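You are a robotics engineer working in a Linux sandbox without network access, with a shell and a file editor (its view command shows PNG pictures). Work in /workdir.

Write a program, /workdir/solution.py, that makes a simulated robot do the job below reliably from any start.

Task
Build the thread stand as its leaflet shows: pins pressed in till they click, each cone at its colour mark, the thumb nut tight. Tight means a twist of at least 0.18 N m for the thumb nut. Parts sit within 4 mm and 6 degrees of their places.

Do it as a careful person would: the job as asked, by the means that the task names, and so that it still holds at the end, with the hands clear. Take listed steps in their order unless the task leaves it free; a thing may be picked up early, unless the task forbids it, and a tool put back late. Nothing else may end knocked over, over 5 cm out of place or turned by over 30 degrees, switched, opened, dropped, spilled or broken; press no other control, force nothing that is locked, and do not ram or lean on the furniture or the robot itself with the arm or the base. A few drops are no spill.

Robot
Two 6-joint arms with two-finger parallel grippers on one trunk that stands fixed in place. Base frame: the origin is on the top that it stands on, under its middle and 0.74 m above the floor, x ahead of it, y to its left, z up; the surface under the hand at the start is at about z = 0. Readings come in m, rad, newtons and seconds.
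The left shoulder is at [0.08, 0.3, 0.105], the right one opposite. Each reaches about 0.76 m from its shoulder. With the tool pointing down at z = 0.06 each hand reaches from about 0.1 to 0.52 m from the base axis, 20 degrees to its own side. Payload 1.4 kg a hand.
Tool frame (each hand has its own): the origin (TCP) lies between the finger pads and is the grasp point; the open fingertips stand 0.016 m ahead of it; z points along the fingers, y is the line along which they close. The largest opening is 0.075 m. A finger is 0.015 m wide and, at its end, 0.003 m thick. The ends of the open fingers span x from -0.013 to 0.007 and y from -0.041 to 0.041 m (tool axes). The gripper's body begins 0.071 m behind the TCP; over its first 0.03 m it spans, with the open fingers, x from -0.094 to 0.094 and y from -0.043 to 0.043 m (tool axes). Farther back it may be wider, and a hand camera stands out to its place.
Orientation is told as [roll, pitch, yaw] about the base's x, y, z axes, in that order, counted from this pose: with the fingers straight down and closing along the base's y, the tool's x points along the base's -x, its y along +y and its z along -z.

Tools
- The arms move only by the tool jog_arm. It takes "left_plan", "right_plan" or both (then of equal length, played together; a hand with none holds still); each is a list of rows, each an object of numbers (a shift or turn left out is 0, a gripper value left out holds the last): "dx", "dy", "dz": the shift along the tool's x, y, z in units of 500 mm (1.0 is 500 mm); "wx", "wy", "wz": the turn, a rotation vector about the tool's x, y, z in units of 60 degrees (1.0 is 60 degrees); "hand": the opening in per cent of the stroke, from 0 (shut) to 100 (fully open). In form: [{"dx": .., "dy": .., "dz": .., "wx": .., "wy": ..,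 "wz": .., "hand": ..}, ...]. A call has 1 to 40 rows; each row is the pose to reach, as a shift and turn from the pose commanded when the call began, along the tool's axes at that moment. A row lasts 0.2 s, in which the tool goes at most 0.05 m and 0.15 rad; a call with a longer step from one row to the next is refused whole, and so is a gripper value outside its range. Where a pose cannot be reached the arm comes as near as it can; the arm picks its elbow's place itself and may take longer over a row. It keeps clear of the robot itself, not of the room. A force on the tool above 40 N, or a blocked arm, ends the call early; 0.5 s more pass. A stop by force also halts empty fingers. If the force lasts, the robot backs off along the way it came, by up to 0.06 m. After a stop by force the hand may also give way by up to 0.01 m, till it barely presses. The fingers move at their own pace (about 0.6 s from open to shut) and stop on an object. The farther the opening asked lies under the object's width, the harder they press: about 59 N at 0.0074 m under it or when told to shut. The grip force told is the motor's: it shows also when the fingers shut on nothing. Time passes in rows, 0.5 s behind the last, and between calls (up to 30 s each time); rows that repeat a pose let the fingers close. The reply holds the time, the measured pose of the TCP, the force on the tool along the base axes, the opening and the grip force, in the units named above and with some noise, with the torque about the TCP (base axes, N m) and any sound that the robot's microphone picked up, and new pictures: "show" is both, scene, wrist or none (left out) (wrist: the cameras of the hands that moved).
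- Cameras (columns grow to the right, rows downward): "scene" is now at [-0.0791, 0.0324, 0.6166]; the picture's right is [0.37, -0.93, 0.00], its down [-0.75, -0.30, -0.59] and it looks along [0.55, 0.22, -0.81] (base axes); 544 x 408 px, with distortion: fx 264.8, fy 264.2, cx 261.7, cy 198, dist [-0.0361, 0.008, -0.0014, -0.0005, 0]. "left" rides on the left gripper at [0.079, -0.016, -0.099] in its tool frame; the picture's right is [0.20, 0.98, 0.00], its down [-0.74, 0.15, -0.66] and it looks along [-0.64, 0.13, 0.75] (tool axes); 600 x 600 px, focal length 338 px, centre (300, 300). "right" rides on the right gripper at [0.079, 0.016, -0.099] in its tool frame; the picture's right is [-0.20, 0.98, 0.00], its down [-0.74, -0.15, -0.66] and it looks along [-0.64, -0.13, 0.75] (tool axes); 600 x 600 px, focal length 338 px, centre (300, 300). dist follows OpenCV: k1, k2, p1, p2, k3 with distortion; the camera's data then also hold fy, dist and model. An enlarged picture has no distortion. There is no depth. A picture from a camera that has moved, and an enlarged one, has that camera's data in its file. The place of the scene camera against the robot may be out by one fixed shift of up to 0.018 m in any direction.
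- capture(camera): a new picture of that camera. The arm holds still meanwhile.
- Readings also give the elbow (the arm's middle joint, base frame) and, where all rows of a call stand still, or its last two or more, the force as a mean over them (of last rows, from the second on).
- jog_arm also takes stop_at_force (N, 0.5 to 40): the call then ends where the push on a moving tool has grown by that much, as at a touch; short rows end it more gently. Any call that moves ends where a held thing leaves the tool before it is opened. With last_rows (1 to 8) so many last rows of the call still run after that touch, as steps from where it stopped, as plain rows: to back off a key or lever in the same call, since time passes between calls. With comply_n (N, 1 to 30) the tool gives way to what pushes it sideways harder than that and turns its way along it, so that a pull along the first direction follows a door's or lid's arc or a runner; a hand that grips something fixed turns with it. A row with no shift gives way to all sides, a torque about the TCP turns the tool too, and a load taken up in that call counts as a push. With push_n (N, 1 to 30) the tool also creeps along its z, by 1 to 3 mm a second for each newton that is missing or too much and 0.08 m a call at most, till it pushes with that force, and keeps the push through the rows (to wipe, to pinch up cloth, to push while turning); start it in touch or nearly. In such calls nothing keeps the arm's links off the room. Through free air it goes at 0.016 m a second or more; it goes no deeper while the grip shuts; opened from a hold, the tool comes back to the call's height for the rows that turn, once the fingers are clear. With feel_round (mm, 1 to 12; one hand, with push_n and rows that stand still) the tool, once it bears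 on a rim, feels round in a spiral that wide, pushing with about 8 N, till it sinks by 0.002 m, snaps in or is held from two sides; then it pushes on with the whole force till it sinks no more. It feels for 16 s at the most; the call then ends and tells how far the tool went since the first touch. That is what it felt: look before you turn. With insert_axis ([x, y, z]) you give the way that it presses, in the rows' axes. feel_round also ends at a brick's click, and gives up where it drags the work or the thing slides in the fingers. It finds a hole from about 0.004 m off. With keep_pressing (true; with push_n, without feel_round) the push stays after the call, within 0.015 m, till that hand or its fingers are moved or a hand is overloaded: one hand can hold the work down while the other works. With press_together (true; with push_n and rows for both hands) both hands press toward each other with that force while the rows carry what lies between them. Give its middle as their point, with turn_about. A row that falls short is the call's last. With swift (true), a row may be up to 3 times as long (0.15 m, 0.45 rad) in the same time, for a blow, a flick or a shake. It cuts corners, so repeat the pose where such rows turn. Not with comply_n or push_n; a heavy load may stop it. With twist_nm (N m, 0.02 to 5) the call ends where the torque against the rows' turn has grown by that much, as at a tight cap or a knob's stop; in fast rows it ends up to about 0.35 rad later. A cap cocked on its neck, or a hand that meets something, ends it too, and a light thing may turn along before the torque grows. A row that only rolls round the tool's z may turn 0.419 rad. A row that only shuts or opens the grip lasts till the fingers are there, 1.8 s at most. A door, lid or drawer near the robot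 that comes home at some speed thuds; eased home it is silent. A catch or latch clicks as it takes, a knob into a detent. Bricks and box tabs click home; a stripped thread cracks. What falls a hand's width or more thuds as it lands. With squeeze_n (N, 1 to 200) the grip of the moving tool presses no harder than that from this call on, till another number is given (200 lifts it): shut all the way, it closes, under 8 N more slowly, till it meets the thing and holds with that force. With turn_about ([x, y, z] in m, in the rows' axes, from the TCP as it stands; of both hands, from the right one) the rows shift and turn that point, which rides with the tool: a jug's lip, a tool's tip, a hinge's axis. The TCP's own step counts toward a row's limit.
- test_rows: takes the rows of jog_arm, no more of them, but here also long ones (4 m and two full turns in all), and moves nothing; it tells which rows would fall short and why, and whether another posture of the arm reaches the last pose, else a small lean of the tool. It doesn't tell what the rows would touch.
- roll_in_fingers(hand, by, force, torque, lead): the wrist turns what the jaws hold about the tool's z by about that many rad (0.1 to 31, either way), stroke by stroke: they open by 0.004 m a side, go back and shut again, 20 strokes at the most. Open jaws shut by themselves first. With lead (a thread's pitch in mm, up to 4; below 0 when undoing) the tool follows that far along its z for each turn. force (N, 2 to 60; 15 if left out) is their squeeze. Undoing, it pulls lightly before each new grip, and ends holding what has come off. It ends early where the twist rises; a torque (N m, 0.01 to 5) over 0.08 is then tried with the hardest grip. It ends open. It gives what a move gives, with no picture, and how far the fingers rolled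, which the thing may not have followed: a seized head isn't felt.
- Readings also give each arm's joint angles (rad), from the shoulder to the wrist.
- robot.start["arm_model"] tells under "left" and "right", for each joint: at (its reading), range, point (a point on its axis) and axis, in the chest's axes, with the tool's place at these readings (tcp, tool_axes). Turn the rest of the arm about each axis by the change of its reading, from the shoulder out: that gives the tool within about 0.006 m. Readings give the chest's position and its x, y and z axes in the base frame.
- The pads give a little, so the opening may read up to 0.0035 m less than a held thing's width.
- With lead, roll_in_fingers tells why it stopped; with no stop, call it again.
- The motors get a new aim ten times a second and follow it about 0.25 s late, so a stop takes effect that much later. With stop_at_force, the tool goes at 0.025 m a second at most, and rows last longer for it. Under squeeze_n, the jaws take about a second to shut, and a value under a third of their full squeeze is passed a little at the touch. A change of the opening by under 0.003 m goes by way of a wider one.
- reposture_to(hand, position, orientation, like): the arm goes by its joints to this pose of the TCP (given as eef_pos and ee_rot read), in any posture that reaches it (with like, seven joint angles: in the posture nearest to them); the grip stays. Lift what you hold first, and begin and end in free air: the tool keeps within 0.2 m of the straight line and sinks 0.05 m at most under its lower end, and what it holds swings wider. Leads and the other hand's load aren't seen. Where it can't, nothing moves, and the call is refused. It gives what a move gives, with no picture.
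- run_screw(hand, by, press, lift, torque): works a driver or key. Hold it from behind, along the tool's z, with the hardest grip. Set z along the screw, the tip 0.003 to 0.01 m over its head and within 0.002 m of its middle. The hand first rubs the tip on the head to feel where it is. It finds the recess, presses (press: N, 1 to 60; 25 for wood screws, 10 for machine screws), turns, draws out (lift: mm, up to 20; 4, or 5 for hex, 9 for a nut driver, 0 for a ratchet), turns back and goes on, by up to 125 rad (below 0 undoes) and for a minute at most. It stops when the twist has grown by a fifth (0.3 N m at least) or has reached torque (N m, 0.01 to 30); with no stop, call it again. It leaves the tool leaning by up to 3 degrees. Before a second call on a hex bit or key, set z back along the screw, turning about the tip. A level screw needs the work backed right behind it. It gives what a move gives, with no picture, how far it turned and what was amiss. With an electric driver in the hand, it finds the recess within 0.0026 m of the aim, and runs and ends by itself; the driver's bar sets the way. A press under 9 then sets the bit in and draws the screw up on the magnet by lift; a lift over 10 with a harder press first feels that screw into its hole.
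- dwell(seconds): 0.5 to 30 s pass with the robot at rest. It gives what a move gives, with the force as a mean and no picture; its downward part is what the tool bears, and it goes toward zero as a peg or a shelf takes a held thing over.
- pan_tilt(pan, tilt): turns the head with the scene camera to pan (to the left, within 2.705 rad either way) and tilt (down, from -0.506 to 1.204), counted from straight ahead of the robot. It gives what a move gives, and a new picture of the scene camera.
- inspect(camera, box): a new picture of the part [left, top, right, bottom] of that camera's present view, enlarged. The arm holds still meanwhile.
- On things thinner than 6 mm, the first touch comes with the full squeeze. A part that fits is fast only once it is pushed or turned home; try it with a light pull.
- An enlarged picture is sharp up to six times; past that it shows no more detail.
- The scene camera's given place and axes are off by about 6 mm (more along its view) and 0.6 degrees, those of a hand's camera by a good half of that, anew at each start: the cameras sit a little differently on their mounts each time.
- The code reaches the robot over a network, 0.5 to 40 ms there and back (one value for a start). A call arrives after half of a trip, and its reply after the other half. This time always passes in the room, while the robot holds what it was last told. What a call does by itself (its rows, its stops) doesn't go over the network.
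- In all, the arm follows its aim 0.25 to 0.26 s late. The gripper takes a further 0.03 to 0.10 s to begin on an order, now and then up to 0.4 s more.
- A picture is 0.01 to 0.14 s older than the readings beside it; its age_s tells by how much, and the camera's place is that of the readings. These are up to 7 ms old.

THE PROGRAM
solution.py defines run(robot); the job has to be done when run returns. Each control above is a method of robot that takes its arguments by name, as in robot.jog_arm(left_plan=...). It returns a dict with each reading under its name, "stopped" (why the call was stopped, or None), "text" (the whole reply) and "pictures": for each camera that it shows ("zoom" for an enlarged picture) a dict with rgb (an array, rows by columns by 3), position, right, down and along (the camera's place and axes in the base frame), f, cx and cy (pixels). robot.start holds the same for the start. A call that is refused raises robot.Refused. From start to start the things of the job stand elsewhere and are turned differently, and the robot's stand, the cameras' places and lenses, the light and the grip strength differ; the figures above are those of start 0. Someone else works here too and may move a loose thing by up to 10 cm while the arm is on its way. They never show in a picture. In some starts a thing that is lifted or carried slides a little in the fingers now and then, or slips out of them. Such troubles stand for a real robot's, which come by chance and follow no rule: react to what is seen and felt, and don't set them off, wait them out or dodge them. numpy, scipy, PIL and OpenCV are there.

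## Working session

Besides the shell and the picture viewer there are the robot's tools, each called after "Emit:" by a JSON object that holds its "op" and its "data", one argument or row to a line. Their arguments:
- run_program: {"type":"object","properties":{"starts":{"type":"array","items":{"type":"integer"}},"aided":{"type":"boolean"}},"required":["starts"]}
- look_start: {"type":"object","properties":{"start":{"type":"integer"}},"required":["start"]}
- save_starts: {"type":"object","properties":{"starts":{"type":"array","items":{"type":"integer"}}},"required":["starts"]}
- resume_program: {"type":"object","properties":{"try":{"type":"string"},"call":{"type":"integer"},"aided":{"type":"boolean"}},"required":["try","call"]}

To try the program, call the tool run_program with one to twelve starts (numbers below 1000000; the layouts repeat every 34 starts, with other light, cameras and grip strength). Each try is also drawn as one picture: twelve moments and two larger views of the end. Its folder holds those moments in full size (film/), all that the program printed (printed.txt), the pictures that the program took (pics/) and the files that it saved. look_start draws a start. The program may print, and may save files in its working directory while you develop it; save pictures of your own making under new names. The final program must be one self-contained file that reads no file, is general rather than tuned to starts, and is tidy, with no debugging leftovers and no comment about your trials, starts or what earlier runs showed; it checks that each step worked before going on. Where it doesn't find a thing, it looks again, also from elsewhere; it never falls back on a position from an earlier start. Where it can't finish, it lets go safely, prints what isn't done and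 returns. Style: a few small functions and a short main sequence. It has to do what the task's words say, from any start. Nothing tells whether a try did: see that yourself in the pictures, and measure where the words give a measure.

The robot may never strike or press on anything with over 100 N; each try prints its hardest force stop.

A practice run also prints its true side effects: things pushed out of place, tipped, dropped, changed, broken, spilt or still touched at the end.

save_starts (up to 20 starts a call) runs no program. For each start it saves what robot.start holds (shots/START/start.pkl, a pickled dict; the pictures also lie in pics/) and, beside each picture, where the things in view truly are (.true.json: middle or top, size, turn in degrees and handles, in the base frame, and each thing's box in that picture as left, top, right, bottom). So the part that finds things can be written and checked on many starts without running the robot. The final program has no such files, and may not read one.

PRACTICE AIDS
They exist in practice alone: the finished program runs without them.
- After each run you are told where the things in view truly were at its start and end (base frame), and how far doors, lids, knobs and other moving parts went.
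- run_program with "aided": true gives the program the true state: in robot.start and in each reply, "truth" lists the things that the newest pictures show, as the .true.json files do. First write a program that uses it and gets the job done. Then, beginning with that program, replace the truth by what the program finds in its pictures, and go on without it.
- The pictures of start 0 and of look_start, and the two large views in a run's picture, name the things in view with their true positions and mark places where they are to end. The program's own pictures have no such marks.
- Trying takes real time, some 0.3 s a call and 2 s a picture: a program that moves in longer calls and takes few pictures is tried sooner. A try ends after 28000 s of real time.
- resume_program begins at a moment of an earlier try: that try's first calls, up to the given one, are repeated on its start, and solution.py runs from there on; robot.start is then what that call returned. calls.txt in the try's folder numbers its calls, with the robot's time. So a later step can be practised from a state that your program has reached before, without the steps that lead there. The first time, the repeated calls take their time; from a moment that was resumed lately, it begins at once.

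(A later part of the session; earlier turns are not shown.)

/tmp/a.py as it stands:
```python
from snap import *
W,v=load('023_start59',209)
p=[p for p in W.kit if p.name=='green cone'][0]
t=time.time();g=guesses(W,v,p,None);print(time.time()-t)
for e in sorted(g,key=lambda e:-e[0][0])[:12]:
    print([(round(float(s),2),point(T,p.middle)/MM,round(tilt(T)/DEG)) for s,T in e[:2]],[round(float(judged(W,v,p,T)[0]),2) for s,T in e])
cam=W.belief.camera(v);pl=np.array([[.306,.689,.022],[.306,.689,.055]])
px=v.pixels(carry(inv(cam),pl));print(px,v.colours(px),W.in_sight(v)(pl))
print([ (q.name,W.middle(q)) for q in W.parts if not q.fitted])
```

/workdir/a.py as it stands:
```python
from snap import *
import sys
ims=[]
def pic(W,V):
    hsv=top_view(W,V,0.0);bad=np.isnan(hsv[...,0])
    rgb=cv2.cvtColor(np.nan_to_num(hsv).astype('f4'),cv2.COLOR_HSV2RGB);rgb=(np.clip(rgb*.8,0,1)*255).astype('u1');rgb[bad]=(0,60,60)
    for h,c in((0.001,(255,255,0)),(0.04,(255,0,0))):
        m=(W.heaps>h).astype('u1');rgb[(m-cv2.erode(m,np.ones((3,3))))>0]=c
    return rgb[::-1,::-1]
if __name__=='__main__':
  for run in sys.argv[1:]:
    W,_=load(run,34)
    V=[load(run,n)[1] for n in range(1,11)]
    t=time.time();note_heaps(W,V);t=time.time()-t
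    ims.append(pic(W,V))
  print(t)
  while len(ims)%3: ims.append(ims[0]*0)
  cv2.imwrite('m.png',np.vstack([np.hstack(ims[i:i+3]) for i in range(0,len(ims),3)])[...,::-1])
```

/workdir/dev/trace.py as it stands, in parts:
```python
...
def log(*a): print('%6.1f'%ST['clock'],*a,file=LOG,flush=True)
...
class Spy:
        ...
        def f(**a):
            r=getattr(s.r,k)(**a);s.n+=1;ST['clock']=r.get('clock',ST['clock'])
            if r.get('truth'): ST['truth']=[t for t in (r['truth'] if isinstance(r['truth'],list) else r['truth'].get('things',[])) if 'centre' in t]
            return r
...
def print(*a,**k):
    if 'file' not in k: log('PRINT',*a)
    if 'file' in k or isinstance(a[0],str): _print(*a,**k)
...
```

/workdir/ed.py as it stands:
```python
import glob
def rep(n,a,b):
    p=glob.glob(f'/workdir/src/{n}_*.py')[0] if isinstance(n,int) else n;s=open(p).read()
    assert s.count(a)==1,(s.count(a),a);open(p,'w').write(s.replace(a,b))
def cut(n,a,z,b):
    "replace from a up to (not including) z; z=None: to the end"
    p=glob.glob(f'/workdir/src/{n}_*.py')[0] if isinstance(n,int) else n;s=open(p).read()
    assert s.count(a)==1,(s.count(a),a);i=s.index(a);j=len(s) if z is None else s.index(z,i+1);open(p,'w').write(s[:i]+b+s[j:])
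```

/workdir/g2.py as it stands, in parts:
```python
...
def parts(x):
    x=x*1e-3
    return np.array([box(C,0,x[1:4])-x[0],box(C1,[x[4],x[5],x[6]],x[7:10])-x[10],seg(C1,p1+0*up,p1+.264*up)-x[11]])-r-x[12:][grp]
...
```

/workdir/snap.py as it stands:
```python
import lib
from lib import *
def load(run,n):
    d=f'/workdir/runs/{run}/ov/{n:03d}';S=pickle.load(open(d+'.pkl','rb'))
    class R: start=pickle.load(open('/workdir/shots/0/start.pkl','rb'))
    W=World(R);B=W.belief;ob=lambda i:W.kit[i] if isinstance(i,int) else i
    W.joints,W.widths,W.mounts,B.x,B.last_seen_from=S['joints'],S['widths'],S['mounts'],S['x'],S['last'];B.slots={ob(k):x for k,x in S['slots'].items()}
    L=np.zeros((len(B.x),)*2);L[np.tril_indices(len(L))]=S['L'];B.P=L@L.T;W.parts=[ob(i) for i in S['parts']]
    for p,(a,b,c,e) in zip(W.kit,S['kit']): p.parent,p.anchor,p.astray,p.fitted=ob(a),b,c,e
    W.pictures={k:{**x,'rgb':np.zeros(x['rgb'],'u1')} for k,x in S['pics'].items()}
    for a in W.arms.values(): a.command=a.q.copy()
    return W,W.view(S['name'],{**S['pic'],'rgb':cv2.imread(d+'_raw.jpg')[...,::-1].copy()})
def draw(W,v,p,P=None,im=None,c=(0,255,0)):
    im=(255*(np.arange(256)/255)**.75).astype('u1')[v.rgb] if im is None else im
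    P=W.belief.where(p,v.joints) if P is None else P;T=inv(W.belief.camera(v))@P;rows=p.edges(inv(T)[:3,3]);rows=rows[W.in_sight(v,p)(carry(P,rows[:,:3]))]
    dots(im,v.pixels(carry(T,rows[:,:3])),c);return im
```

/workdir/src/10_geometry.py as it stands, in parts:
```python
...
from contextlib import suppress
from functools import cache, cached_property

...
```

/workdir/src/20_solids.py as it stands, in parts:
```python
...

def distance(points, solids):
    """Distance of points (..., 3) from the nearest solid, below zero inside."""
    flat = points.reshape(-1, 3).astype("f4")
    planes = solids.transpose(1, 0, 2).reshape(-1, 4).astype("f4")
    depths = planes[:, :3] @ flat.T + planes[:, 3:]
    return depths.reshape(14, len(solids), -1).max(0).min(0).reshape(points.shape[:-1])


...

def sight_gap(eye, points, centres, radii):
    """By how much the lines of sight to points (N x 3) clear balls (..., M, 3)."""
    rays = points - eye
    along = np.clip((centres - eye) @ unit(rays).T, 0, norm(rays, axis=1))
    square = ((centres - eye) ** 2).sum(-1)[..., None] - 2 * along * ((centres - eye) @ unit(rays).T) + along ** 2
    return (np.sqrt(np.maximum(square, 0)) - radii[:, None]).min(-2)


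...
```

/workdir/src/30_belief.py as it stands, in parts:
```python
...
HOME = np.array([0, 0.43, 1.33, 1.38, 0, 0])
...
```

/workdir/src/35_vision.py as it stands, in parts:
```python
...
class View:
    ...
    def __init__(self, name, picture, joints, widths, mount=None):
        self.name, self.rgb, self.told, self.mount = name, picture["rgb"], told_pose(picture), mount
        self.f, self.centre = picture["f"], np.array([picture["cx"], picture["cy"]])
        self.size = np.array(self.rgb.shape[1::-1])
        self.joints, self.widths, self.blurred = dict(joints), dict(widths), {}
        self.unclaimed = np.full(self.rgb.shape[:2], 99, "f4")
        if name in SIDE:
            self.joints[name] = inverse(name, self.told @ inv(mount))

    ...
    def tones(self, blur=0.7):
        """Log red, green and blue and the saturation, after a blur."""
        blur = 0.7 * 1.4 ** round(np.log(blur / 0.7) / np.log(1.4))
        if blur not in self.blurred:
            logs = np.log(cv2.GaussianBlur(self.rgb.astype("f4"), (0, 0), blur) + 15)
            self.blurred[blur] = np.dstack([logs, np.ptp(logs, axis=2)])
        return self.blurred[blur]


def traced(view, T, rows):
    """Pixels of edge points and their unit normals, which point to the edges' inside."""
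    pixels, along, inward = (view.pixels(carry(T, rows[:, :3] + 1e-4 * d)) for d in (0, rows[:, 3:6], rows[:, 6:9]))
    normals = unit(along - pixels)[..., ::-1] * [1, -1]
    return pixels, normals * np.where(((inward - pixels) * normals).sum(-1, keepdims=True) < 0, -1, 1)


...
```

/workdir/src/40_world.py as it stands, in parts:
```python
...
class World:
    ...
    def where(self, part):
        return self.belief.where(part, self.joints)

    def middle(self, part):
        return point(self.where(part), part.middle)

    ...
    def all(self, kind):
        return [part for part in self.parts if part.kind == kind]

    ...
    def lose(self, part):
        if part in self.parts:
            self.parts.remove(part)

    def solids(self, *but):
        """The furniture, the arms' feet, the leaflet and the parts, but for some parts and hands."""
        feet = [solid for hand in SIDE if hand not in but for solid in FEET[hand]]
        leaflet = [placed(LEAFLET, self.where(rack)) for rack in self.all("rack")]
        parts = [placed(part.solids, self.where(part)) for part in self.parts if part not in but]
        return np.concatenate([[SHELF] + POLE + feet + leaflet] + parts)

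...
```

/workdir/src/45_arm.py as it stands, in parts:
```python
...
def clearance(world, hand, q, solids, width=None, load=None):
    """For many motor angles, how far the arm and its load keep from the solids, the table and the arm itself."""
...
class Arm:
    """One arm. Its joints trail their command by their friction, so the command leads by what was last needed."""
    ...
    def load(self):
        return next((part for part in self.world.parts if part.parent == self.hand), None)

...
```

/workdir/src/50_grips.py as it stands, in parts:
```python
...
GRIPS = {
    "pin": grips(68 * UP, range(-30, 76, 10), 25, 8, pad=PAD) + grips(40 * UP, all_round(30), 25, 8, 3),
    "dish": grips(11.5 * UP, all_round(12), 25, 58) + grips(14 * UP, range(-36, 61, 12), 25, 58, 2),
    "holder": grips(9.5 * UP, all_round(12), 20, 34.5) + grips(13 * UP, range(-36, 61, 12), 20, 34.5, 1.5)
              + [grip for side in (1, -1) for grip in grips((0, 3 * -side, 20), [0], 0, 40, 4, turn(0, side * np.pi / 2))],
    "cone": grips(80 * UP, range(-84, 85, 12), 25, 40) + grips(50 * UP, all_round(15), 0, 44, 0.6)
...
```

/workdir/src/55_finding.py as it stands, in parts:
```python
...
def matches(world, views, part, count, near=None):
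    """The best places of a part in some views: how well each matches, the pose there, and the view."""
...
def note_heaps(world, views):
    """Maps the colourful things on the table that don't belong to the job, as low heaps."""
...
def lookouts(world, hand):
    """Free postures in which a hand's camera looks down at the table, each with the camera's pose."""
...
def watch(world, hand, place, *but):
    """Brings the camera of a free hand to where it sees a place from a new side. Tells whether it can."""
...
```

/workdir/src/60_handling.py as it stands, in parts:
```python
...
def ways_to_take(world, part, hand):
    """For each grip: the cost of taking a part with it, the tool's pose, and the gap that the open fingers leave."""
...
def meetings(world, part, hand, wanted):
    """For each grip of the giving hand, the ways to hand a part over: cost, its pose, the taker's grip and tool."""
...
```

Emit:
{"op": "run_program", "data": {
  "starts": [40,42,57,61,55,51,43,36,48,50,53,54],
  "aided": true
}}

```text
start 40: the program ran to its end; ended at 1524 s after 827 calls; force stops 0; side effects: none; picture: runs/025_start40/film.png
truly, at the start (base frame, m): thread stand base middle [0.31, 0.055, 0.018], turned -90.0 degrees; cone dish middle [0.142, 0.48, 0.007], turned -13.0 degrees; cone holder middle [0.291, -0.215, 0.036], turned -91.0 degrees; yellow thread cone middle [0.42, 0.369, 0.067], turned -115.0 degrees; cone dish middle [0.249, 0.375, 0.019], turned -133.0 degrees; cone holder middle [0.116, -0.182, 0.02], turned -105.0 degrees; green thread cone middle [0.323, 0.6, 0.023], turned -10.0 degrees; cone dish middle [0.171, 0.2, 0.007], turned -162.0 degrees; cone holder middle [0.185, -0.111, 0.02], turned -162.0 degrees; red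 thread cone middle [0.436, 0.459, 0.067], turned 122.0 degrees; cone dish middle [0.138, 0.065, 0.007], turned -40.0 degrees; cone holder middle [0.307, -0.274, 0.036], turned 1.0 degrees; blue thread cone middle [0.408, 0.292, 0.067], turned 90.0 degrees; steel mast middle [0.43, -0.355, 0.117], turned -90.0 degrees; thread guide bar middle [0.32, -0.168, 0.028], turned 0.0 degrees; spool pin middle [0.355, -0.22, 0.052], turned 90.0 degrees
truly, at the end (base frame, m): thread stand base middle [0.31, 0.055, 0.018], turned -90.0 degrees; cone dish middle [0.318, 0.185, 0.026], turned -148.0 degrees; cone holder middle [0.318, 0.107, 0.043], turned -74.0 degrees; yellow thread cone middle [0.317, 0.185, 0.078], turned -154.0 degrees; cone dish middle [0.318, 0.107, 0.026], turned 121.0 degrees; green thread cone middle [0.318, 0.106, 0.078], turned -45.0 degrees; cone dish middle [0.318, -0.075, 0.026], turned 95.0 degrees; cone holder middle [0.317, 0.186, 0.043], turned -123.0 degrees; red thread cone middle [0.317, 0.004, 0.078], turned 32.0 degrees; cone dish middle [0.318, 0.004, 0.026], turned -22.0 degrees; cone holder middle [0.318, 0.004, 0.043], turned 43.0 degrees; blue thread cone middle [0.316, -0.075, 0.078], turned 30.0 degrees; steel mast middle [0.318, 0.055, 0.12], turned -89.0 degrees; thread guide bar middle [0.318, 0.054, 0.216], turned 91.0 degrees; spool pin middle [0.318, 0.107, 0.055], turned 133.0 degrees; spool pin middle [0.317, 0.186, 0.055], turned 150.0 degrees
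Trouble with the dish: the dish is not where it was.
The thread stand is built.
clock 1524

start 42: the program ran to its end; ended at 1568 s after 848 calls; force stops 0; side effects: none; picture: runs/025_start42/film.png
truly, at the start (base frame, m): thread stand base middle [0.438, -0.263, 0.018], turned -86.0 degrees; cone dish middle [0.146, -0.022, 0.007], turned 81.0 degrees; cone holder middle [0.329, -0.611, 0.036], turned 48.0 degrees; yellow thread cone middle [0.429, 0.087, 0.067], turned -36.0 degrees; cone dish middle [0.187, 0.114, 0.007], turned 111.0 degrees; cone holder middle [0.187, -0.344, 0.02], turned 116.0 degrees; green thread cone middle [0.332, 0.198, 0.067], turned 4.0 degrees; cone dish middle [0.22, -0.275, 0.007], turned -3.0 degrees; cone holder middle [0.192, -0.684, 0.02], turned -69.0 degrees; red thread cone middle [0.485, 0.284, 0.034], turned 167.0 degrees; cone dish middle [0.174, 0.232, 0.007], turned -43.0 degrees; cone holder middle [0.398, -0.738, 0.02], turned -102.0 degrees; blue thread cone middle [0.463, -0.121, 0.04], turned -13.0 degrees; steel mast middle [0.48, -0.655, 0.117], turned -90.0 degrees; thread guide bar middle [0.37, -0.468, 0.028], turned 0.0 degrees; spool pin middle [0.405, -0.52, 0.052], turned 90.0 degrees
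truly, at the end (base frame, m): thread stand base middle [0.438, -0.263, 0.018], turned -86.0 degrees; cone dish middle [0.45, -0.315, 0.026], turned -35.0 degrees; cone holder middle [0.437, -0.132, 0.043], turned 139.0 degrees; yellow thread cone middle [0.437, -0.132, 0.078], turned -36.0 degrees; cone dish middle [0.455, -0.392, 0.026], turned 39.0 degrees; cone holder middle [0.442, -0.211, 0.043], turned -155.0 degrees; green thread cone middle [0.442, -0.211, 0.078], turned -18.0 degrees; cone dish middle [0.443, -0.211, 0.026], turned 9.0 degrees; cone holder middle [0.454, -0.391, 0.043], turned -36.0 degrees; red thread cone middle [0.449, -0.313, 0.078], turned 63.0 degrees; cone dish middle [0.437, -0.132, 0.026], turned 152.0 degrees; cone holder middle [0.449, -0.314, 0.043], turned -41.0 degrees; blue thread cone middle [0.455, -0.391, 0.078], turned 171.0 degrees; steel mast middle [0.446, -0.263, 0.12], turned -87.0 degrees; thread guide bar middle [0.446, -0.263, 0.216], turned 94.0 degrees; spool pin middle [0.437, -0.132, 0.055], turned 154.0 degrees
Trouble with the dish: the dish has shifted in the fingers.
The thread stand is built.
clock 1568

start 57: the program ran to its end; ended at 1484 s after 800 calls; force stops 0; side effects: none; picture: runs/025_start57/film.png
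truly, at the start (base frame, m): thread stand base middle [0.353, -0.244, 0.018], turned -99.0 degrees; cone dish middle [0.39, 0.252, 0.007], turned -111.0 degrees; cone holder middle [0.196, -0.468, 0.02], turned 97.0 degrees; yellow thread cone middle [0.481, 0.093, 0.067], turned 147.0 degrees; cone dish middle [0.137, 0.001, 0.007], turned -105.0 degrees; cone holder middle [0.258, -0.518, 0.036], turned -81.0 degrees; green thread cone middle [0.368, 0.168, 0.067], turned 90.0 degrees; cone dish middle [0.162, -0.101, 0.007], turned 112.0 degrees; cone holder middle [0.147, -0.667, 0.015], turned -85.0 degrees; red thread cone middle [0.479, 0.233, 0.055], turned -15.0 degrees; cone dish middle [0.207, 0.09, 0.007], turned 98.0 degrees; cone holder middle [0.338, -0.737, 0.02], turned -17.0 degrees; blue thread cone middle [0.46, 0.005, 0.067], turned 162.0 degrees; steel mast middle [0.48, -0.655, 0.117], turned -90.0 degrees; thread guide bar middle [0.37, -0.468, 0.028], turned 0.0 degrees; spool pin middle [0.405, -0.52, 0.052], turned 90.0 degrees
truly, at the end (base frame, m): thread stand base middle [0.353, -0.244, 0.018], turned -99.0 degrees; cone dish middle [0.382, -0.117, 0.026], turned -94.0 degrees; cone holder middle [0.368, -0.194, 0.043], turned 128.0 degrees; yellow thread cone middle [0.381, -0.117, 0.078], turned 108.0 degrees; cone dish middle [0.34, -0.373, 0.026], turned 156.0 degrees; cone holder middle [0.382, -0.117, 0.043], turned 7.0 degrees; green thread cone middle [0.368, -0.195, 0.078], turned 62.0 degrees; cone dish middle [0.369, -0.194, 0.026], turned 56.0 degrees; red thread cone middle [0.351, -0.296, 0.078], turned -88.0 degrees; cone dish middle [0.353, -0.296, 0.026], turned 9.0 degrees; cone holder middle [0.352, -0.296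, 0.043], turned 31.0 degrees; blue thread cone middle [0.34, -0.373, 0.078], turned 119.0 degrees; steel mast middle [0.361, -0.245, 0.12], turned -100.0 degrees; thread guide bar middle [0.361, -0.245, 0.216], turned 84.0 degrees; spool pin middle [0.382, -0.117, 0.055], turned 141.0 degrees; spool pin middle [0.368, -0.194, 0.055], turned 141.0 degrees
The thread stand is built.
clock 1484

start 61: the program ran to its end; ended at 1457 s after 785 calls; force stops 0; side effects: none; picture: runs/025_start61/film.png
truly, at the start (base frame, m): thread stand base middle [0.244, 0.09, 0.018], turned -5.0 degrees; cone dish middle [0.204, 0.613, 0.007], turned 64.0 degrees; cone holder middle [0.254, -0.385, 0.02], turned -44.0 degrees; yellow thread cone middle [0.481, 0.424, 0.067], turned 21.0 degrees; cone dish middle [0.133, 0.463, 0.007], turned -78.0 degrees; cone holder middle [0.2, -0.268, 0.02], turned 9.0 degrees; cone dish middle [0.215, 0.27, 0.007], turned -113.0 degrees; cone holder middle [0.253, -0.061, 0.02], turned -141.0 degrees; cone dish middle [0.357, 0.271, 0.007], turned 11.0 degrees; cone holder middle [0.192, -0.123, 0.02], turned -149.0 degrees; blue thread cone middle [0.458, 0.342, 0.067], turned 90.0 degrees; steel mast middle [0.48, -0.305, 0.117], turned -90.0 degrees; thread guide bar middle [0.37, -0.118, 0.028], turned 0.0 degrees; spool pin middle [0.405, -0.17, 0.052], turned 90.0 degrees; spool pin middle [0.405, -0.22, 0.052], turned 90.0 degrees; spool pin middle [0.405, -0.27, 0.052], turned 90.0 degrees
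truly, at the end (base frame, m): thread stand base middle [0.244, 0.09, 0.018], turned -5.0 degrees; cone dish middle [0.375, 0.086, 0.026], turned -31.0 degrees; cone holder middle [0.193, 0.103, 0.043], turned 55.0 degrees; yellow thread cone middle [0.115, 0.109, 0.078], turned -108.0 degrees; cone dish middle [0.115, 0.109, 0.026], turned 83.0 degrees; cone holder middle [0.114, 0.11, 0.043], turned 167.0 degrees; green thread cone middle [0.193, 0.102, 0.078], turned 100.0 degrees; cone dish middle [0.192, 0.102, 0.026], turned -60.0 degrees; cone holder middle [0.374, 0.086, 0.043], turned -107.0 degrees; red thread cone middle [0.295, 0.094, 0.078], turned 173.0 degrees; cone dish middle [0.296, 0.093, 0.026], turned 43.0 degrees; cone holder middle [0.296, 0.094, 0.043], turned -149.0 degrees; blue thread cone middle [0.374, 0.087, 0.078], turned 49.0 degrees; steel mast middle [0.245, 0.098, 0.12], turned -3.0 degrees; thread guide bar middle [0.245, 0.098, 0.216], turned -7.0 degrees; spool pin middle [0.296, 0.094, 0.055], turned 115.0 degrees
Trouble with the dish: no free way for the right arm.
The thread stand is built.
clock 1457

start 55: the program ran to its end; ended at 1807 s after 991 calls; force stops 0; side effects: none; picture: runs/025_start55/film.png
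truly, at the start (base frame, m): thread stand base middle [0.305, 0.052, 0.018], turned -178.0 degrees; cone dish middle [0.274, 0.66, 0.007], turned 109.0 degrees; cone holder middle [0.293, -0.122, 0.036], turned -156.0 degrees; yellow thread cone middle [0.572, 0.459, 0.032], turned -98.0 degrees; cone dish middle [0.228, 0.29, 0.007], turned 75.0 degrees; cone holder middle [0.333, -0.349, 0.02], turned -34.0 degrees; green thread cone middle [0.299, 0.575, 0.067], turned -5.0 degrees; cone dish middle [0.106, 0.531, 0.007], turned -32.0 degrees; cone holder middle [0.516, -0.359, 0.015], turned 24.0 degrees; cone dish middle [0.22, 0.187, 0.007], turned 83.0 degrees; cone holder middle [0.362, -0.272, 0.036], turned 105.0 degrees; blue thread cone middle [0.458, 0.392, 0.067], turned 90.0 degrees; steel mast middle [0.48, -0.255, 0.117], turned -90.0 degrees; thread guide bar middle [0.37, -0.068, 0.028], turned 0.0 degrees; spool pin middle [0.405, -0.12, 0.052], turned 90.0 degrees; spool pin middle [0.405, -0.17, 0.052], turned 90.0 degrees
truly, at the end (base frame, m): thread stand base middle [0.305, 0.052, 0.018], turned -178.0 degrees; cone dish middle [0.176, 0.039, 0.026], turned 37.0 degrees; yellow thread cone middle [0.434, 0.048, 0.078], turned -104.0 degrees; cone dish middle [0.254, 0.042, 0.026], turned 9.0 degrees; green thread cone middle [0.357, 0.046, 0.078], turned -78.0 degrees; cone dish middle [0.358, 0.046, 0.026], turned -112.0 degrees; red thread cone middle [0.253, 0.041, 0.078], turned 104.0 degrees; cone dish middle [0.435, 0.048, 0.026], turned 53.0 degrees; blue thread cone middle [0.176, 0.039, 0.078], turned -9.0 degrees; thread guide bar middle [0.306, 0.044, 0.216], turned 1.0 degrees; thumb nut middle [0.306, 0.044, 0.227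], turned -16.0 degrees; folded yellow t-shirt middle [0.595, -0.17, 0.651], turned -89.0 degrees; folded teal shorts middle [0.585, 0.478, 0.643], turned -89.0 degrees
Trouble with the dish: the dish is not where it was.
Trouble with the holder: stopped in row 9 (right hand): the held thing left the tool.
Trouble with the yellow cone: found no way to bring the yellow cone.
Trouble with the yellow cone: found no way to bring the yellow cone.
The thread stand is built.
clock 1806

start 51: the program ran to its end; ended at 1569 s after 867 calls; force stops 0; side effects: none; picture: runs/025_start51/film.png
truly, at the start (base frame, m): thread stand base middle [0.285, 0.062, 0.018], turned 177.0 degrees; cone dish middle [0.182, 0.191, 0.007], turned -108.0 degrees; cone holder middle [0.316, -0.061, 0.02], turned -149.0 degrees; yellow thread cone middle [0.431, 0.38, 0.067], turned 167.0 degrees; cone dish middle [0.221, 0.385, 0.013], turned 70.0 degrees; cone holder middle [0.51, -0.317, 0.036], turned -179.0 degrees; cone dish middle [0.346, 0.19, 0.007], turned 29.0 degrees; cone holder middle [0.354, -0.313, 0.036], turned -173.0 degrees; red thread cone middle [0.494, 0.464, 0.067], turned 24.0 degrees; cone dish middle [0.319, 0.305, 0.019], turned 82.0 degrees; blue thread cone middle [0.457, 0.223, 0.055], turned 152.0 degrees; steel mast middle [0.48, -0.355, 0.117], turned -90.0 degrees; thread guide bar middle [0.37, -0.168, 0.028], turned 0.0 degrees; spool pin middle [0.405, -0.22, 0.052], turned 90.0 degrees; spool pin middle [0.405, -0.27, 0.052], turned 90.0 degrees; spool pin middle [0.405, -0.32, 0.052], turned 90.0 degrees
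truly, at the end (base frame, m): thread stand base middle [0.285, 0.062, 0.018], turned 177.0 degrees; cone dish middle [0.232, 0.057, 0.026], turned -94.0 degrees; cone holder middle [0.414, 0.047, 0.043], turned -130.0 degrees; yellow thread cone middle [0.414, 0.047, 0.078], turned 135.0 degrees; cone dish middle [0.155, 0.062, 0.026], turned 142.0 degrees; cone holder middle [0.154, 0.062, 0.043], turned 136.0 degrees; green thread cone middle [0.336, 0.05, 0.078], turned -131.0 degrees; cone dish middle [0.414, 0.046, 0.026], turned 15.0 degrees; cone holder middle [0.336, 0.051, 0.043], turned -89.0 degrees; red thread cone middle [0.232, 0.057, 0.078], turned -71.0 degrees; cone dish middle [0.336, 0.051, 0.026], turned 33.0 degrees; cone holder middle [0.232, 0.057, 0.043], turned 19.0 degrees; blue thread cone middle [0.155, 0.063, 0.078], turned 96.0 degrees; steel mast middle [0.284, 0.054, 0.12], turned -5.0 degrees; thread guide bar middle [0.284, 0.054, 0.216], turned -1.0 degrees; spool pin middle [0.336, 0.05, 0.055], turned 161.0 degrees
Trouble with the pin: the pin doesn't click.
Trouble with the holder: found no way to bring the holder.
The thread stand is built.
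clock 1569

start 43: the program ran to its end; ended at 1564 s after 864 calls; force stops 0; side effects: none; picture: runs/025_start43/film.png
truly, at the start (base frame, m): thread stand base middle [0.255, 0.032, 0.018], turned -4.0 degrees; cone dish middle [0.188, 0.164, 0.007], turned 11.0 degrees; cone holder middle [0.505, -0.314, 0.036], turned -43.0 degrees; yellow thread cone middle [0.422, 0.284, 0.067], turned -57.0 degrees; cone dish middle [0.235, 0.265, 0.017], turned -28.0 degrees; cone holder middle [0.245, -0.552, 0.02], turned 87.0 degrees; green thread cone middle [0.315, 0.443, 0.055], turned -52.0 degrees; cone dish middle [0.219, -0.099, 0.007], turned -39.0 degrees; cone holder middle [0.207, -0.181, 0.02], turned -101.0 degrees; red thread cone middle [0.556, 0.495, 0.023], turned 172.0 degrees; cone dish middle [0.368, 0.192, 0.019], turned 90.0 degrees; cone holder middle [0.166, -0.255, 0.02], turned 27.0 degrees; blue thread cone middle [0.458, 0.192, 0.067], turned 90.0 degrees; steel mast middle [0.48, -0.455, 0.117], turned -90.0 degrees; thread guide bar middle [0.37, -0.268, 0.028], turned 0.0 degrees; spool pin middle [0.405, -0.32, 0.052], turned 90.0 degrees
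truly, at the end (base frame, m): thread stand base middle [0.255, 0.032, 0.018], turned -4.0 degrees; cone dish middle [0.204, 0.044, 0.026], turned -142.0 degrees; yellow thread cone middle [0.124, 0.05, 0.078], turned -123.0 degrees; cone dish middle [0.125, 0.049, 0.026], turned -149.0 degrees; cone holder middle [0.307, 0.037, 0.043], turned -176.0 degrees; green thread cone middle [0.204, 0.044, 0.078], turned -133.0 degrees; cone dish middle [0.386, 0.031, 0.026], turned -27.0 degrees; cone holder middle [0.385, 0.032, 0.043], turned -78.0 degrees; red thread cone middle [0.308, 0.037, 0.078], turned 118.0 degrees; cone dish middle [0.308, 0.037, 0.026], turned 73.0 degrees; cone holder middle [0.125, 0.05, 0.043], turned 36.0 degrees; blue thread cone middle [0.386, 0.033, 0.078], turned 83.0 degrees; steel mast middle [0.256, 0.04, 0.12], turned -4.0 degrees; thread guide bar middle [0.256, 0.04, 0.216], turned -4.0 degrees; spool pin middle [0.385, 0.032, 0.055], turned 145.0 degrees; spool pin middle [0.307, 0.037, 0.055], turned 160.0 degrees
Trouble with the dish: the fingers don't get round the dish.
The thread stand is built.
clock 1564

start 36: the program ran to its end; ended at 1450 s after 811 calls; force stops 0; side effects: none; picture: runs/025_start36/film.png
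truly, at the start (base frame, m): thread stand base middle [0.36, 0.055, 0.018], turned -90.0 degrees; cone dish middle [0.136, 0.467, 0.007], turned -25.0 degrees; cone holder middle [0.242, 0.062, 0.02], turned -137.0 degrees; yellow thread cone middle [0.458, 0.38, 0.067], turned 90.0 degrees; cone dish middle [0.283, 0.286, 0.019], turned 32.0 degrees; cone holder middle [0.46, -0.3, 0.036], turned -162.0 degrees; green thread cone middle [0.428, 0.554, 0.055], turned 24.0 degrees; cone dish middle [0.379, 0.302, 0.019], turned 135.0 degrees; cone holder middle [0.316, -0.372, 0.036], turned 169.0 degrees; red thread cone middle [0.454, 0.457, 0.067], turned 75.0 degrees; cone dish middle [0.48, 0.116, 0.007], turned -168.0 degrees; cone holder middle [0.256, -0.115, 0.02], turned -32.0 degrees; blue thread cone middle [0.468, 0.259, 0.067], turned 55.0 degrees; steel mast middle [0.48, -0.355, 0.117], turned -90.0 degrees; thread guide bar middle [0.37, -0.168, 0.028], turned 0.0 degrees; spool pin middle [0.405, -0.22, 0.052], turned 90.0 degrees
truly, at the end (base frame, m): thread stand base middle [0.36, 0.055, 0.018], turned -90.0 degrees; cone dish middle [0.368, 0.186, 0.026], turned -154.0 degrees; cone holder middle [0.368, 0.186, 0.043], turned -110.0 degrees; yellow thread cone middle [0.368, 0.186, 0.078], turned 42.0 degrees; cone dish middle [0.368, 0.107, 0.026], turned -28.0 degrees; cone holder middle [0.368, -0.075, 0.043], turned 76.0 degrees; green thread cone middle [0.369, 0.108, 0.078], turned -43.0 degrees; cone dish middle [0.368, 0.003, 0.026], turned 91.0 degrees; cone holder middle [0.368, 0.108, 0.043], turned -110.0 degrees; red thread cone middle [0.369, 0.002, 0.078], turned 48.0 degrees; cone dish middle [0.368, -0.075, 0.026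], turned 130.0 degrees; cone holder middle [0.369, 0.003, 0.043], turned 16.0 degrees; blue thread cone middle [0.369, -0.075, 0.078], turned -6.0 degrees; steel mast middle [0.368, 0.055, 0.12], turned -90.0 degrees; thread guide bar middle [0.368, 0.055, 0.216], turned 87.0 degrees; spool pin middle [0.368, 0.107, 0.055], turned 150.0 degrees
The thread stand is built.
clock 1450

start 48: the program ran to its end; ended at 1480 s after 784 calls; force stops 0; side effects: none; picture: runs/025_start48/film.png
truly, at the start (base frame, m): thread stand base middle [0.348, 0.058, 0.018], turned -91.0 degrees; cone dish middle [0.138, 0.519, 0.007], turned 62.0 degrees; cone holder middle [0.183, -0.22, 0.02], turned 166.0 degrees; yellow thread cone middle [0.482, 0.377, 0.067], turned 144.0 degrees; cone dish middle [0.21, 0.14, 0.007], turned 115.0 degrees; cone holder middle [0.366, -0.44, 0.02], turned 74.0 degrees; cone dish middle [0.176, -0.006, 0.007], turned 61.0 degrees; cone holder middle [0.266, -0.465, 0.02], turned 116.0 degrees; red thread cone middle [0.467, 0.58, 0.031], turned -11.0 degrees; cone dish middle [0.276, 0.332, 0.019], turned -100.0 degrees; cone holder middle [0.186, -0.384, 0.02], turned -160.0 degrees; blue thread cone middle [0.51, 0.165, 0.022], turned -174.0 degrees; steel mast middle [0.48, -0.346, 0.117], turned -90.0 degrees; thread guide bar middle [0.37, -0.168, 0.028], turned 0.0 degrees; spool pin middle [0.405, -0.22, 0.052], turned 90.0 degrees; spool pin middle [0.405, -0.27, 0.052], turned 90.0 degrees
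truly, at the end (base frame, m): thread stand base middle [0.348, 0.058, 0.018], turned -91.0 degrees; cone dish middle [0.357, 0.188, 0.026], turned -58.0 degrees; yellow thread cone middle [0.357, 0.187, 0.078], turned 99.0 degrees; cone dish middle [0.356, 0.11, 0.026], turned 114.0 degrees; cone holder middle [0.355, 0.006, 0.043], turned 118.0 degrees; green thread cone middle [0.355, 0.11, 0.078], turned -57.0 degrees; cone dish middle [0.354, -0.072, 0.026], turned 30.0 degrees; red thread cone middle [0.354, 0.006, 0.078], turned -144.0 degrees; cone dish middle [0.355, 0.006, 0.026], turned 170.0 degrees; blue thread cone middle [0.353, -0.072, 0.078], turned 127.0 degrees; steel mast middle [0.356, 0.058, 0.12], turned -91.0 degrees; thread guide bar middle [0.356, 0.058, 0.216], turned 87.0 degrees; spool pin middle [0.355, 0.006, 0.055], turned 135.0 degrees; spool pin middle [0.356, 0.11, 0.055], turned 149.0 degrees; spool pin middle [0.356, 0.188, 0.055], turned 149.0 degrees; spool pin middle [0.354, -0.073, 0.055], turned 119.0 degrees
The thread stand is built.
clock 1480

start 50: the program did not end by itself; ended at 83 s after 31 calls; force stops 0; side effects: none; picture: runs/025_start50/film.png
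truly, at the start (base frame, m): thread stand base middle [0.337, 0.046, 0.018], turned -83.0 degrees; cone dish middle [0.114, 0.456, 0.007], turned 117.0 degrees; cone holder middle [0.459, -0.02, 0.02], turned -145.0 degrees; yellow thread cone middle [0.467, 0.369, 0.067], turned 68.0 degrees; cone dish middle [0.204, 0.113, 0.007], turned 103.0 degrees; cone holder middle [0.299, -0.331, 0.036], turned -175.0 degrees; green thread cone middle [0.412, 0.539, 0.055], turned 38.0 degrees; cone dish middle [0.236, 0.374, 0.017], turned -146.0 degrees; red thread cone middle [0.491, 0.464, 0.067], turned -180.0 degrees; cone dish middle [0.28, 0.583, 0.007], turned 144.0 degrees; cone holder middle [0.172, -0.195, 0.015], turned 60.0 degrees; blue thread cone middle [0.476, 0.289, 0.067], turned 32.0 degrees; steel mast middle [0.48, -0.355, 0.117], turned -90.0 degrees; thread guide bar middle [0.37, -0.168, 0.028], turned 0.0 degrees; spool pin middle [0.405, -0.22, 0.052], turned 90.0 degrees; spool pin middle [0.405, -0.27, 0.052], turned 90.0 degrees
truly, at the end (base frame, m): thread stand base middle [0.337, 0.046, 0.018], turned -83.0 degrees; cone holder middle [0.459, -0.02, 0.02], turned -145.0 degrees; yellow thread cone middle [0.467, 0.369, 0.067], turned 68.0 degrees; cone dish middle [0.204, 0.113, 0.007], turned 103.0 degrees; cone holder middle [0.299, -0.331, 0.036], turned -175.0 degrees; green thread cone middle [0.412, 0.539, 0.055], turned 38.0 degrees; cone holder middle [0.238, -0.462, 0.015], turned -178.0 degrees; red thread cone middle [0.491, 0.464, 0.067], turned -180.0 degrees; cone holder middle [0.172, -0.195, 0.015], turned 60.0 degrees; blue thread cone middle [0.476, 0.289, 0.067], turned 32.0 degrees; steel mast middle [0.48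, -0.355, 0.117], turned -90.0 degrees; thread guide bar middle [0.37, -0.168, 0.028], turned 0.0 degrees; spool pin middle [0.405, -0.22, 0.052], turned 90.0 degrees; spool pin middle [0.405, -0.27, 0.052], turned 90.0 degrees; spool pin middle [0.405, -0.32, 0.052], turned 90.0 degrees; spool pin middle [0.405, -0.37, 0.052], turned 90.0 degrees

start 53: the program ran to its end; ended at 512 s after 271 calls; force stops 0; side effects: none; picture: runs/025_start53/film.png
truly, at the start (base frame, m): thread stand base middle [0.36, 0.055, 0.018], turned -90.0 degrees; cone dish middle [0.155, 0.325, 0.007], turned -8.0 degrees; cone holder middle [0.468, -0.013, 0.02], turned -147.0 degrees; yellow thread cone middle [0.485, 0.374, 0.067], turned 108.0 degrees; cone dish middle [0.369, 0.274, 0.019], turned -17.0 degrees; cone holder middle [0.167, -0.202, 0.02], turned 102.0 degrees; green thread cone middle [0.286, 0.498, 0.067], turned 160.0 degrees; cone dish middle [0.21, 0.124, 0.007], turned -38.0 degrees; cone holder middle [0.242, -0.061, 0.02], turned -50.0 degrees; red thread cone middle [0.458, 0.468, 0.067], turned 90.0 degrees; cone dish middle [0.368, 0.539, 0.007], turned 5.0 degrees; cone holder middle [0.487, -0.261, 0.036], turned -153.0 degrees; blue thread cone middle [0.468, 0.258, 0.067], turned -95.0 degrees; steel mast middle [0.48, -0.355, 0.117], turned -90.0 degrees; thread guide bar middle [0.37, -0.168, 0.028], turned 0.0 degrees; spool pin middle [0.405, -0.22, 0.052], turned 90.0 degrees
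truly, at the end (base frame, m): thread stand base middle [0.36, 0.055, 0.018], turned -90.0 degrees; cone dish middle [0.155, 0.325, 0.007], turned -8.0 degrees; cone holder middle [0.468, -0.013, 0.02], turned -147.0 degrees; yellow thread cone middle [0.485, 0.374, 0.067], turned 108.0 degrees; cone dish middle [0.368, 0.004, 0.026], turned -61.0 degrees; cone holder middle [0.167, -0.202, 0.02], turned 102.0 degrees; green thread cone middle [0.286, 0.498, 0.067], turned 160.0 degrees; cone dish middle [0.367, -0.075, 0.026], turned -67.0 degrees; cone holder middle [0.242, -0.061, 0.02], turned -50.0 degrees; red thread cone middle [0.458, 0.468, 0.067], turned 90.0 degrees; cone dish middle [0.368, 0.108, 0.026], turned -9.0 degrees; cone holder middle [0.487, -0.261, 0.036], turned -153.0 degrees; blue thread cone middle [0.468, 0.258, 0.067], turned -95.0 degrees; steel mast middle [0.48, -0.355, 0.117], turned -90.0 degrees; thread guide bar middle [0.37, -0.168, 0.028], turned 0.0 degrees; spool pin middle [0.368, 0.108, 0.055], turned 150.0 degrees
Trouble with the dish: found no way to bring the dish.
Trouble with the dish: found no way to bring the dish.
Trouble with the dish: found no way to bring the dish.
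Trouble with the dish: found no way to bring the dish.
Trouble with the dish: found no way to bring the dish.
Trouble with the dish: found no way to bring the dish.
Trouble with the dish: found no way to bring the dish.
Trouble with the dish: found no way to bring the dish.
enough
clock 512

start 54: the program ran to its end; ended at 1608 s after 850 calls; force stops 0; side effects: none; picture: runs/025_start54/film.png
truly, at the start (base frame, m): thread stand base middle [0.36, 0.255, 0.018], turned -90.0 degrees; cone dish middle [0.117, 0.484, 0.007], turned -148.0 degrees; cone holder middle [0.203, 0.114, 0.02], turned 99.0 degrees; yellow thread cone middle [0.486, 0.591, 0.067], turned 21.0 degrees; cone dish middle [0.221, 0.31, 0.007], turned 13.0 degrees; cone holder middle [0.336, -0.131, 0.036], turned 80.0 degrees; green thread cone middle [0.368, 0.668, 0.067], turned 90.0 degrees; cone dish middle [0.324, 0.766, 0.007], turned 50.0 degrees; cone holder middle [0.395, -0.233, 0.02], turned -145.0 degrees; red thread cone middle [0.486, 0.782, 0.033], turned -17.0 degrees; cone dish middle [0.237, 0.402, 0.007], turned -161.0 degrees; cone holder middle [0.478, 0.116, 0.02], turned -73.0 degrees; blue thread cone middle [0.465, 0.353, 0.022], turned -167.0 degrees; steel mast middle [0.48, -0.155, 0.117], turned -90.0 degrees; thread guide bar middle [0.37, 0.032, 0.028], turned 0.0 degrees; spool pin middle [0.405, -0.02, 0.052], turned 90.0 degrees
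truly, at the end (base frame, m): thread stand base middle [0.36, 0.255, 0.018], turned -90.0 degrees; cone dish middle [0.368, 0.307, 0.026], turned 152.0 degrees; yellow thread cone middle [0.368, 0.386, 0.078], turned 8.0 degrees; cone dish middle [0.368, 0.385, 0.026], turned -32.0 degrees; green thread cone middle [0.368, 0.308, 0.078], turned 33.0 degrees; cone dish middle [0.368, 0.125, 0.026], turned -3.0 degrees; red thread cone middle [0.368, 0.203, 0.078], turned -29.0 degrees; cone dish middle [0.368, 0.204, 0.026], turned 109.0 degrees; cone holder middle [0.368, 0.308, 0.043], turned -82.0 degrees; blue thread cone middle [0.368, 0.124, 0.078], turned 178.0 degrees; steel mast middle [0.368, 0.255, 0.12], turned -89.0 degrees; thread guide bar middle [0.368, 0.255, 0.216], turned -90.0 degrees; thumb nut middle [0.368, 0.255, 0.227], turned -86.0 degrees; folded yellow t-shirt middle [0.595, -0.07, 0.651], turned -89.0 degrees; folded blue t-shirt middle [0.605, -0.066, 0.63], turned -91.0 degrees; dress form foot middle [0.67, 0.255, 0.637], turned -90.0 degrees
Trouble with the red cone: the red cone can't be fitted as it is held.
The thread stand is built.
clock 1608
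```

```bash
cd /workdir; tail -12 runs/025_start50/log.txt | cut -c1-140; tail -4 runs/025_start50/calls.txt | cut -c1-200; cat runs/025_start50/printed.txt; ls -la --time-style=full-iso runs/025_start50 runs/025_start50/ov | awk '{print $7,$9}' | (head -14; tail -4); for s in 40 42 57 61 55 51 43 36 48 50 53 54; do echo -n "$s $(stat -c %y runs/025_start$s/film.png | cut -c12-19) "; done
```

```text
  34.5   FOUND red cone [481.2 456.6  66.4] tilt 0 TRUE [491. 464.  67.] tilt 0 yaw -180.0 est-true [-9.8 -7.4  1.4]
  34.5   see#14 scene blue cone share 0.78 of 167 d [-0.8 -0.3  0.8  0.  -0.1 -0.2]
  34.5   FOUND blue cone [466.4 282.5  65.3] tilt 1 TRUE [476. 289.  67.] tilt 0 yaw 32.0 est-true [-9.6 -6.5  0.3]
  76.7   see#15 scene rack share 1.00 of 50 d [-0.9  0.3 -1.9  0.1  0.1 -0.1]
  76.7   see#15 scene holder share 1.00 of 122 d [ 0.1 -0.1 -0.2  0.   0.   2.8]
  76.7   FOUND holder [ 292.9 -335.5   33.2] tilt 0 TRUE [ 299. -331.   36.] tilt 0 yaw -175.0 est-true [-6.1 -4.5 -0.3]
  79.4   see#16 scene holder share 1.00 of 122 d [-0.3  0.   0.4  0.  -0.1  3.6]
  79.4   FOUND holder [452.2 -24.9  17.2] tilt 0 TRUE [459. -20.  20.] tilt 0 yaw -145.0 est-true [-6.8 -4.9 -0.3]
  81.6   see#17 scene holder share 0.89 of 122 d [-0.  -0.  -0.   0.1  0.   1.8]
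  81.6   FOUND holder [ 165.8 -200.2   17.1] tilt 100 TRUE [ 172. -195.   15.] tilt 100 yaw 60.0 est-true [-8.2 -3.7  1.6]
  81.6   see#18 scene holder share 0.85 of 122 d [ 0.7 -1.   1.1 -0.1 -0.1 -6.7]
  81.6   FOUND holder [ 232.7 -467.4   11.3] tilt 102 TRUE [ 238. -462.   15.] tilt 100 yaw -178.0 est-true [-5.2 -7.9 -4.2]
28 79.4 s inspect
29 81.6 s pan_tilt
30 81.6 s inspect
31 82.7 s inspect
 
 
04:11:24.806942438 .
04:06:39.466930403 ..
00:00:00.000000000 calls.txt
04:11:24.554942427 film
00:00:00.000000000 film.png
04:10:45.235369494 fits.pkl
04:10:45.235369494 log.txt
04:10:45.230940769 ov
04:10:36.859370393 pics
04:05:22.750927167 printed.txt
04:05:22.341799033 solution.py
 
40 00:00:00 42 00:00:00 57 00:00:00 61 00:00:00 55 00:00:00 51 00:00:00 43 00:00:00 36 00:00:00 48 00:00:00 50 00:00:00 53 00:00:00 54 00:00:00 
```

```bash
cd /workdir && cat > c.py <<'E'
from a import *
import tracemalloc,resource
run='025_start36'
W,_=load(run,40);V=[load(run,n)[1] for n in range(1,11)];print(V[0].rgb.shape,resource.getrusage(0).ru_maxrss//1024)
tracemalloc.start()
def T(name,f):
    tracemalloc.reset_peak();a=tracemalloc.get_traced_memory()[0];t=time.time();f();b,c=tracemalloc.get_traced_memory();print(name,'%.1fs kept %d peak %d'%(time.time()-t,(b-a)>>20,(c-a)>>20))
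T('heaps',lambda:note_heaps(W,V))
for k in('cone','holder','dish','nut'):
    p=W.all(k)[0];W.lose(p);T(k,lambda:matches(W,V,p,11));W.parts.append(p)
print([len(v.blurred) for v in V])
p=W.all('dish')[0];T('take',lambda:ways_to_take(W,p,'left'))
Arm.travel=lambda *a:None
T('watch',lambda:watch(W,'left',W.middle(p),p))
T('lookouts',lambda:list(lookouts(W,'left')))
p=W.all('mast')[0];T('meet',lambda:list(meetings(W,p,'left',np.zeros(len(GRIPS['mast'])))))
p=W.all('bar')[0];T('meet',lambda:list(meetings(W,p,'left',np.zeros(len(GRIPS['bar'])))))
T('clear',lambda:clearance(W,'left',np.tile(HOME,(600,1)),W.solids('left')))
print(resource.getrusage(0).ru_maxrss//1024)
E
export OMP_NUM_THREADS=1 OPENBLAS_NUM_THREADS=1; python3 c.py
```

```text
(410, 544, 3) 155
heaps 1.0s kept 25 peak 119
cone 15.6s kept 78 peak 137
holder 18.4s kept 34 peak 115
dish 16.3s kept 20 peak 101
nut 3.4s kept 0 peak 93
[3, 5, 4, 5, 4, 4, 4, 4, 3, 3]
take 0.8s kept 0 peak 26
watch 0.1s kept 0 peak 15
lookouts 0.0s kept -1 peak 44
meet 1.7s kept 0 peak 258
meet 1.5s kept 0 peak 650
clear 0.1s kept 0 peak 294
1005
```

```bash
cd /workdir && python3 - <<'E'
from ed import *
cut(20,"def distance(points","def sight_gap",'''def batches(points):
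    """Points (..., 3) as the columns of a few matrices that are small enough to save memory."""
    return np.array_split(points.reshape(-1, 3).T.astype("f4"), points.size // 3000 + 1, axis=1)


def distance(points, solids):
    """Distance of points (..., 3) from the nearest solid, below zero inside."""
    planes = solids.transpose(1, 0, 2).reshape(-1, 4).astype("f4")
    depths = (planes[:, :3] @ batch + planes[:, 3:] for batch in batches(points))
    return np.concatenate([each.reshape(14, len(solids), -1).max(0).min(0) for each in depths]).reshape(points.shape[:-1])


def hidden(eye, points, solids, grown=0.0):
    """Which points lie behind a solid as seen from the eye."""
    at_eye, behind = (solids[..., :3] @ eye + solids[..., 3] - grown)[..., None].astype("f4"), []
    for rays in batches(points - eye):
        rate = solids[..., :3].astype("f4") @ rays + 1e-12
        near = ~((at_eye[..., 0] > 0) & ((at_eye + rate).min(2, initial=1) > 0)).any(1)
        share = -at_eye[near] / rate[near]
        enter = np.where(rate[near] < 0, share, 0).max(1)
        leave = np.where(rate[near] > 0, share, 1).min(1)
        behind.append((np.maximum(enter, 0) < np.minimum(leave, 1)).any(0))
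    return np.concatenate(behind)


''')
cut(35,'''        blur = 0.7 * 1.4 ** round''','''def traced''','''        return self.blurred_tones(0.7 * 1.4 ** round(np.log(blur / 0.7) / np.log(1.4)))

    @lru_cache(maxsize=10)
    def blurred_tones(self, blur):
        logs = np.log(cv2.GaussianBlur(self.rgb.astype("f4"), (0, 0), blur) + 15)
        return np.dstack([logs, np.ptp(logs, axis=2)])


''')
rep(35,"self.joints, self.widths, self.blurred = dict(joints), dict(widths), {}","self.joints, self.widths = dict(joints), dict(widths)")
rep(10,"import cache, cached_property","import cache, cached_property, lru_cache")
E
export OMP_NUM_THREADS=1 OPENBLAS_NUM_THREADS=1; python3 c.py; cat > d.py <<'E'
from a import *
import cProfile,pstats
run='025_start36'
W,_=load(run,40);V=[load(run,n)[1] for n in range(1,11)]
pr=cProfile.Profile();pr.enable()
for k in('cone','holder','dish'):
    p=W.all(k)[0];W.lose(p);matches(W,V,p,11 if k=='cone' else 26);W.parts.append(p)
pr.disable();pstats.Stats(pr).sort_stats('cumtime').print_stats(16)
E
python3 d.py | cut -c1-130 | tail -20
```

```text
(410, 544, 3) 155
heaps 0.6s kept 25 peak 37
cone 15.2s kept 34 peak 58
holder 19.8s kept 0 peak 25
dish 16.9s kept 0 peak 29
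nut 3.8s kept -1 peak 21

   ncalls  tottime  percall  cumtime  percall filename:lineno(function)
        3    0.005    0.002   34.199   11.400 /workdir/src/55_finding.py:155(matches)
       30    0.399    0.013   20.009    0.667 /workdir/src/55_finding.py:99(guesses)
     9811    0.416    0.000   14.889    0.002 /workdir/src/35_vision.py:94(edge_scores)
      200    0.016    0.000   14.180    0.071 /workdir/src/55_finding.py:126(judged)
      200    0.188    0.001   12.359    0.062 /workdir/src/35_vision.py:140(fit_edges)
    11011    0.948    0.000   11.598    0.001 /workdir/src/35_vision.py:77(contrast)
      200    0.187    0.001    8.767    0.044 /workdir/src/35_vision.py:101(rough_fit)
    33033    0.275    0.000    8.361    0.000 /workdir/src/35_vision.py:80(<genexpr>)
    33033    0.468    0.000    6.683    0.000 /workdir/src/35_vision.py:11(sample)
    10258    0.134    0.000    6.392    0.001 /workdir/src/25_parts.py:187(edges)
   307591    5.498    0.000    5.498    0.000 {method 'reduce' of 'numpy.ufunc' objects}
    14032    1.501    0.000    4.590    0.000 /workdir/src/25_parts.py:46(turned_outline)
    22052    0.139    0.000    3.925    0.000 /workdir/src/35_vision.py:60(tones)
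      139    0.085    0.001    3.697    0.027 /workdir/src/35_vision.py:64(blurred_tones)
     9348    0.459    0.000    3.383    0.000 /workdir/src/55_finding.py:79(ground)

Traceback (most recent call last):
  File "/workdir/c.py", line 11, in <module>
    print([len(v.blurred) for v in V])
               ^^^^^^^^^
AttributeError: 'View' object has no attribute 'blurred'
```

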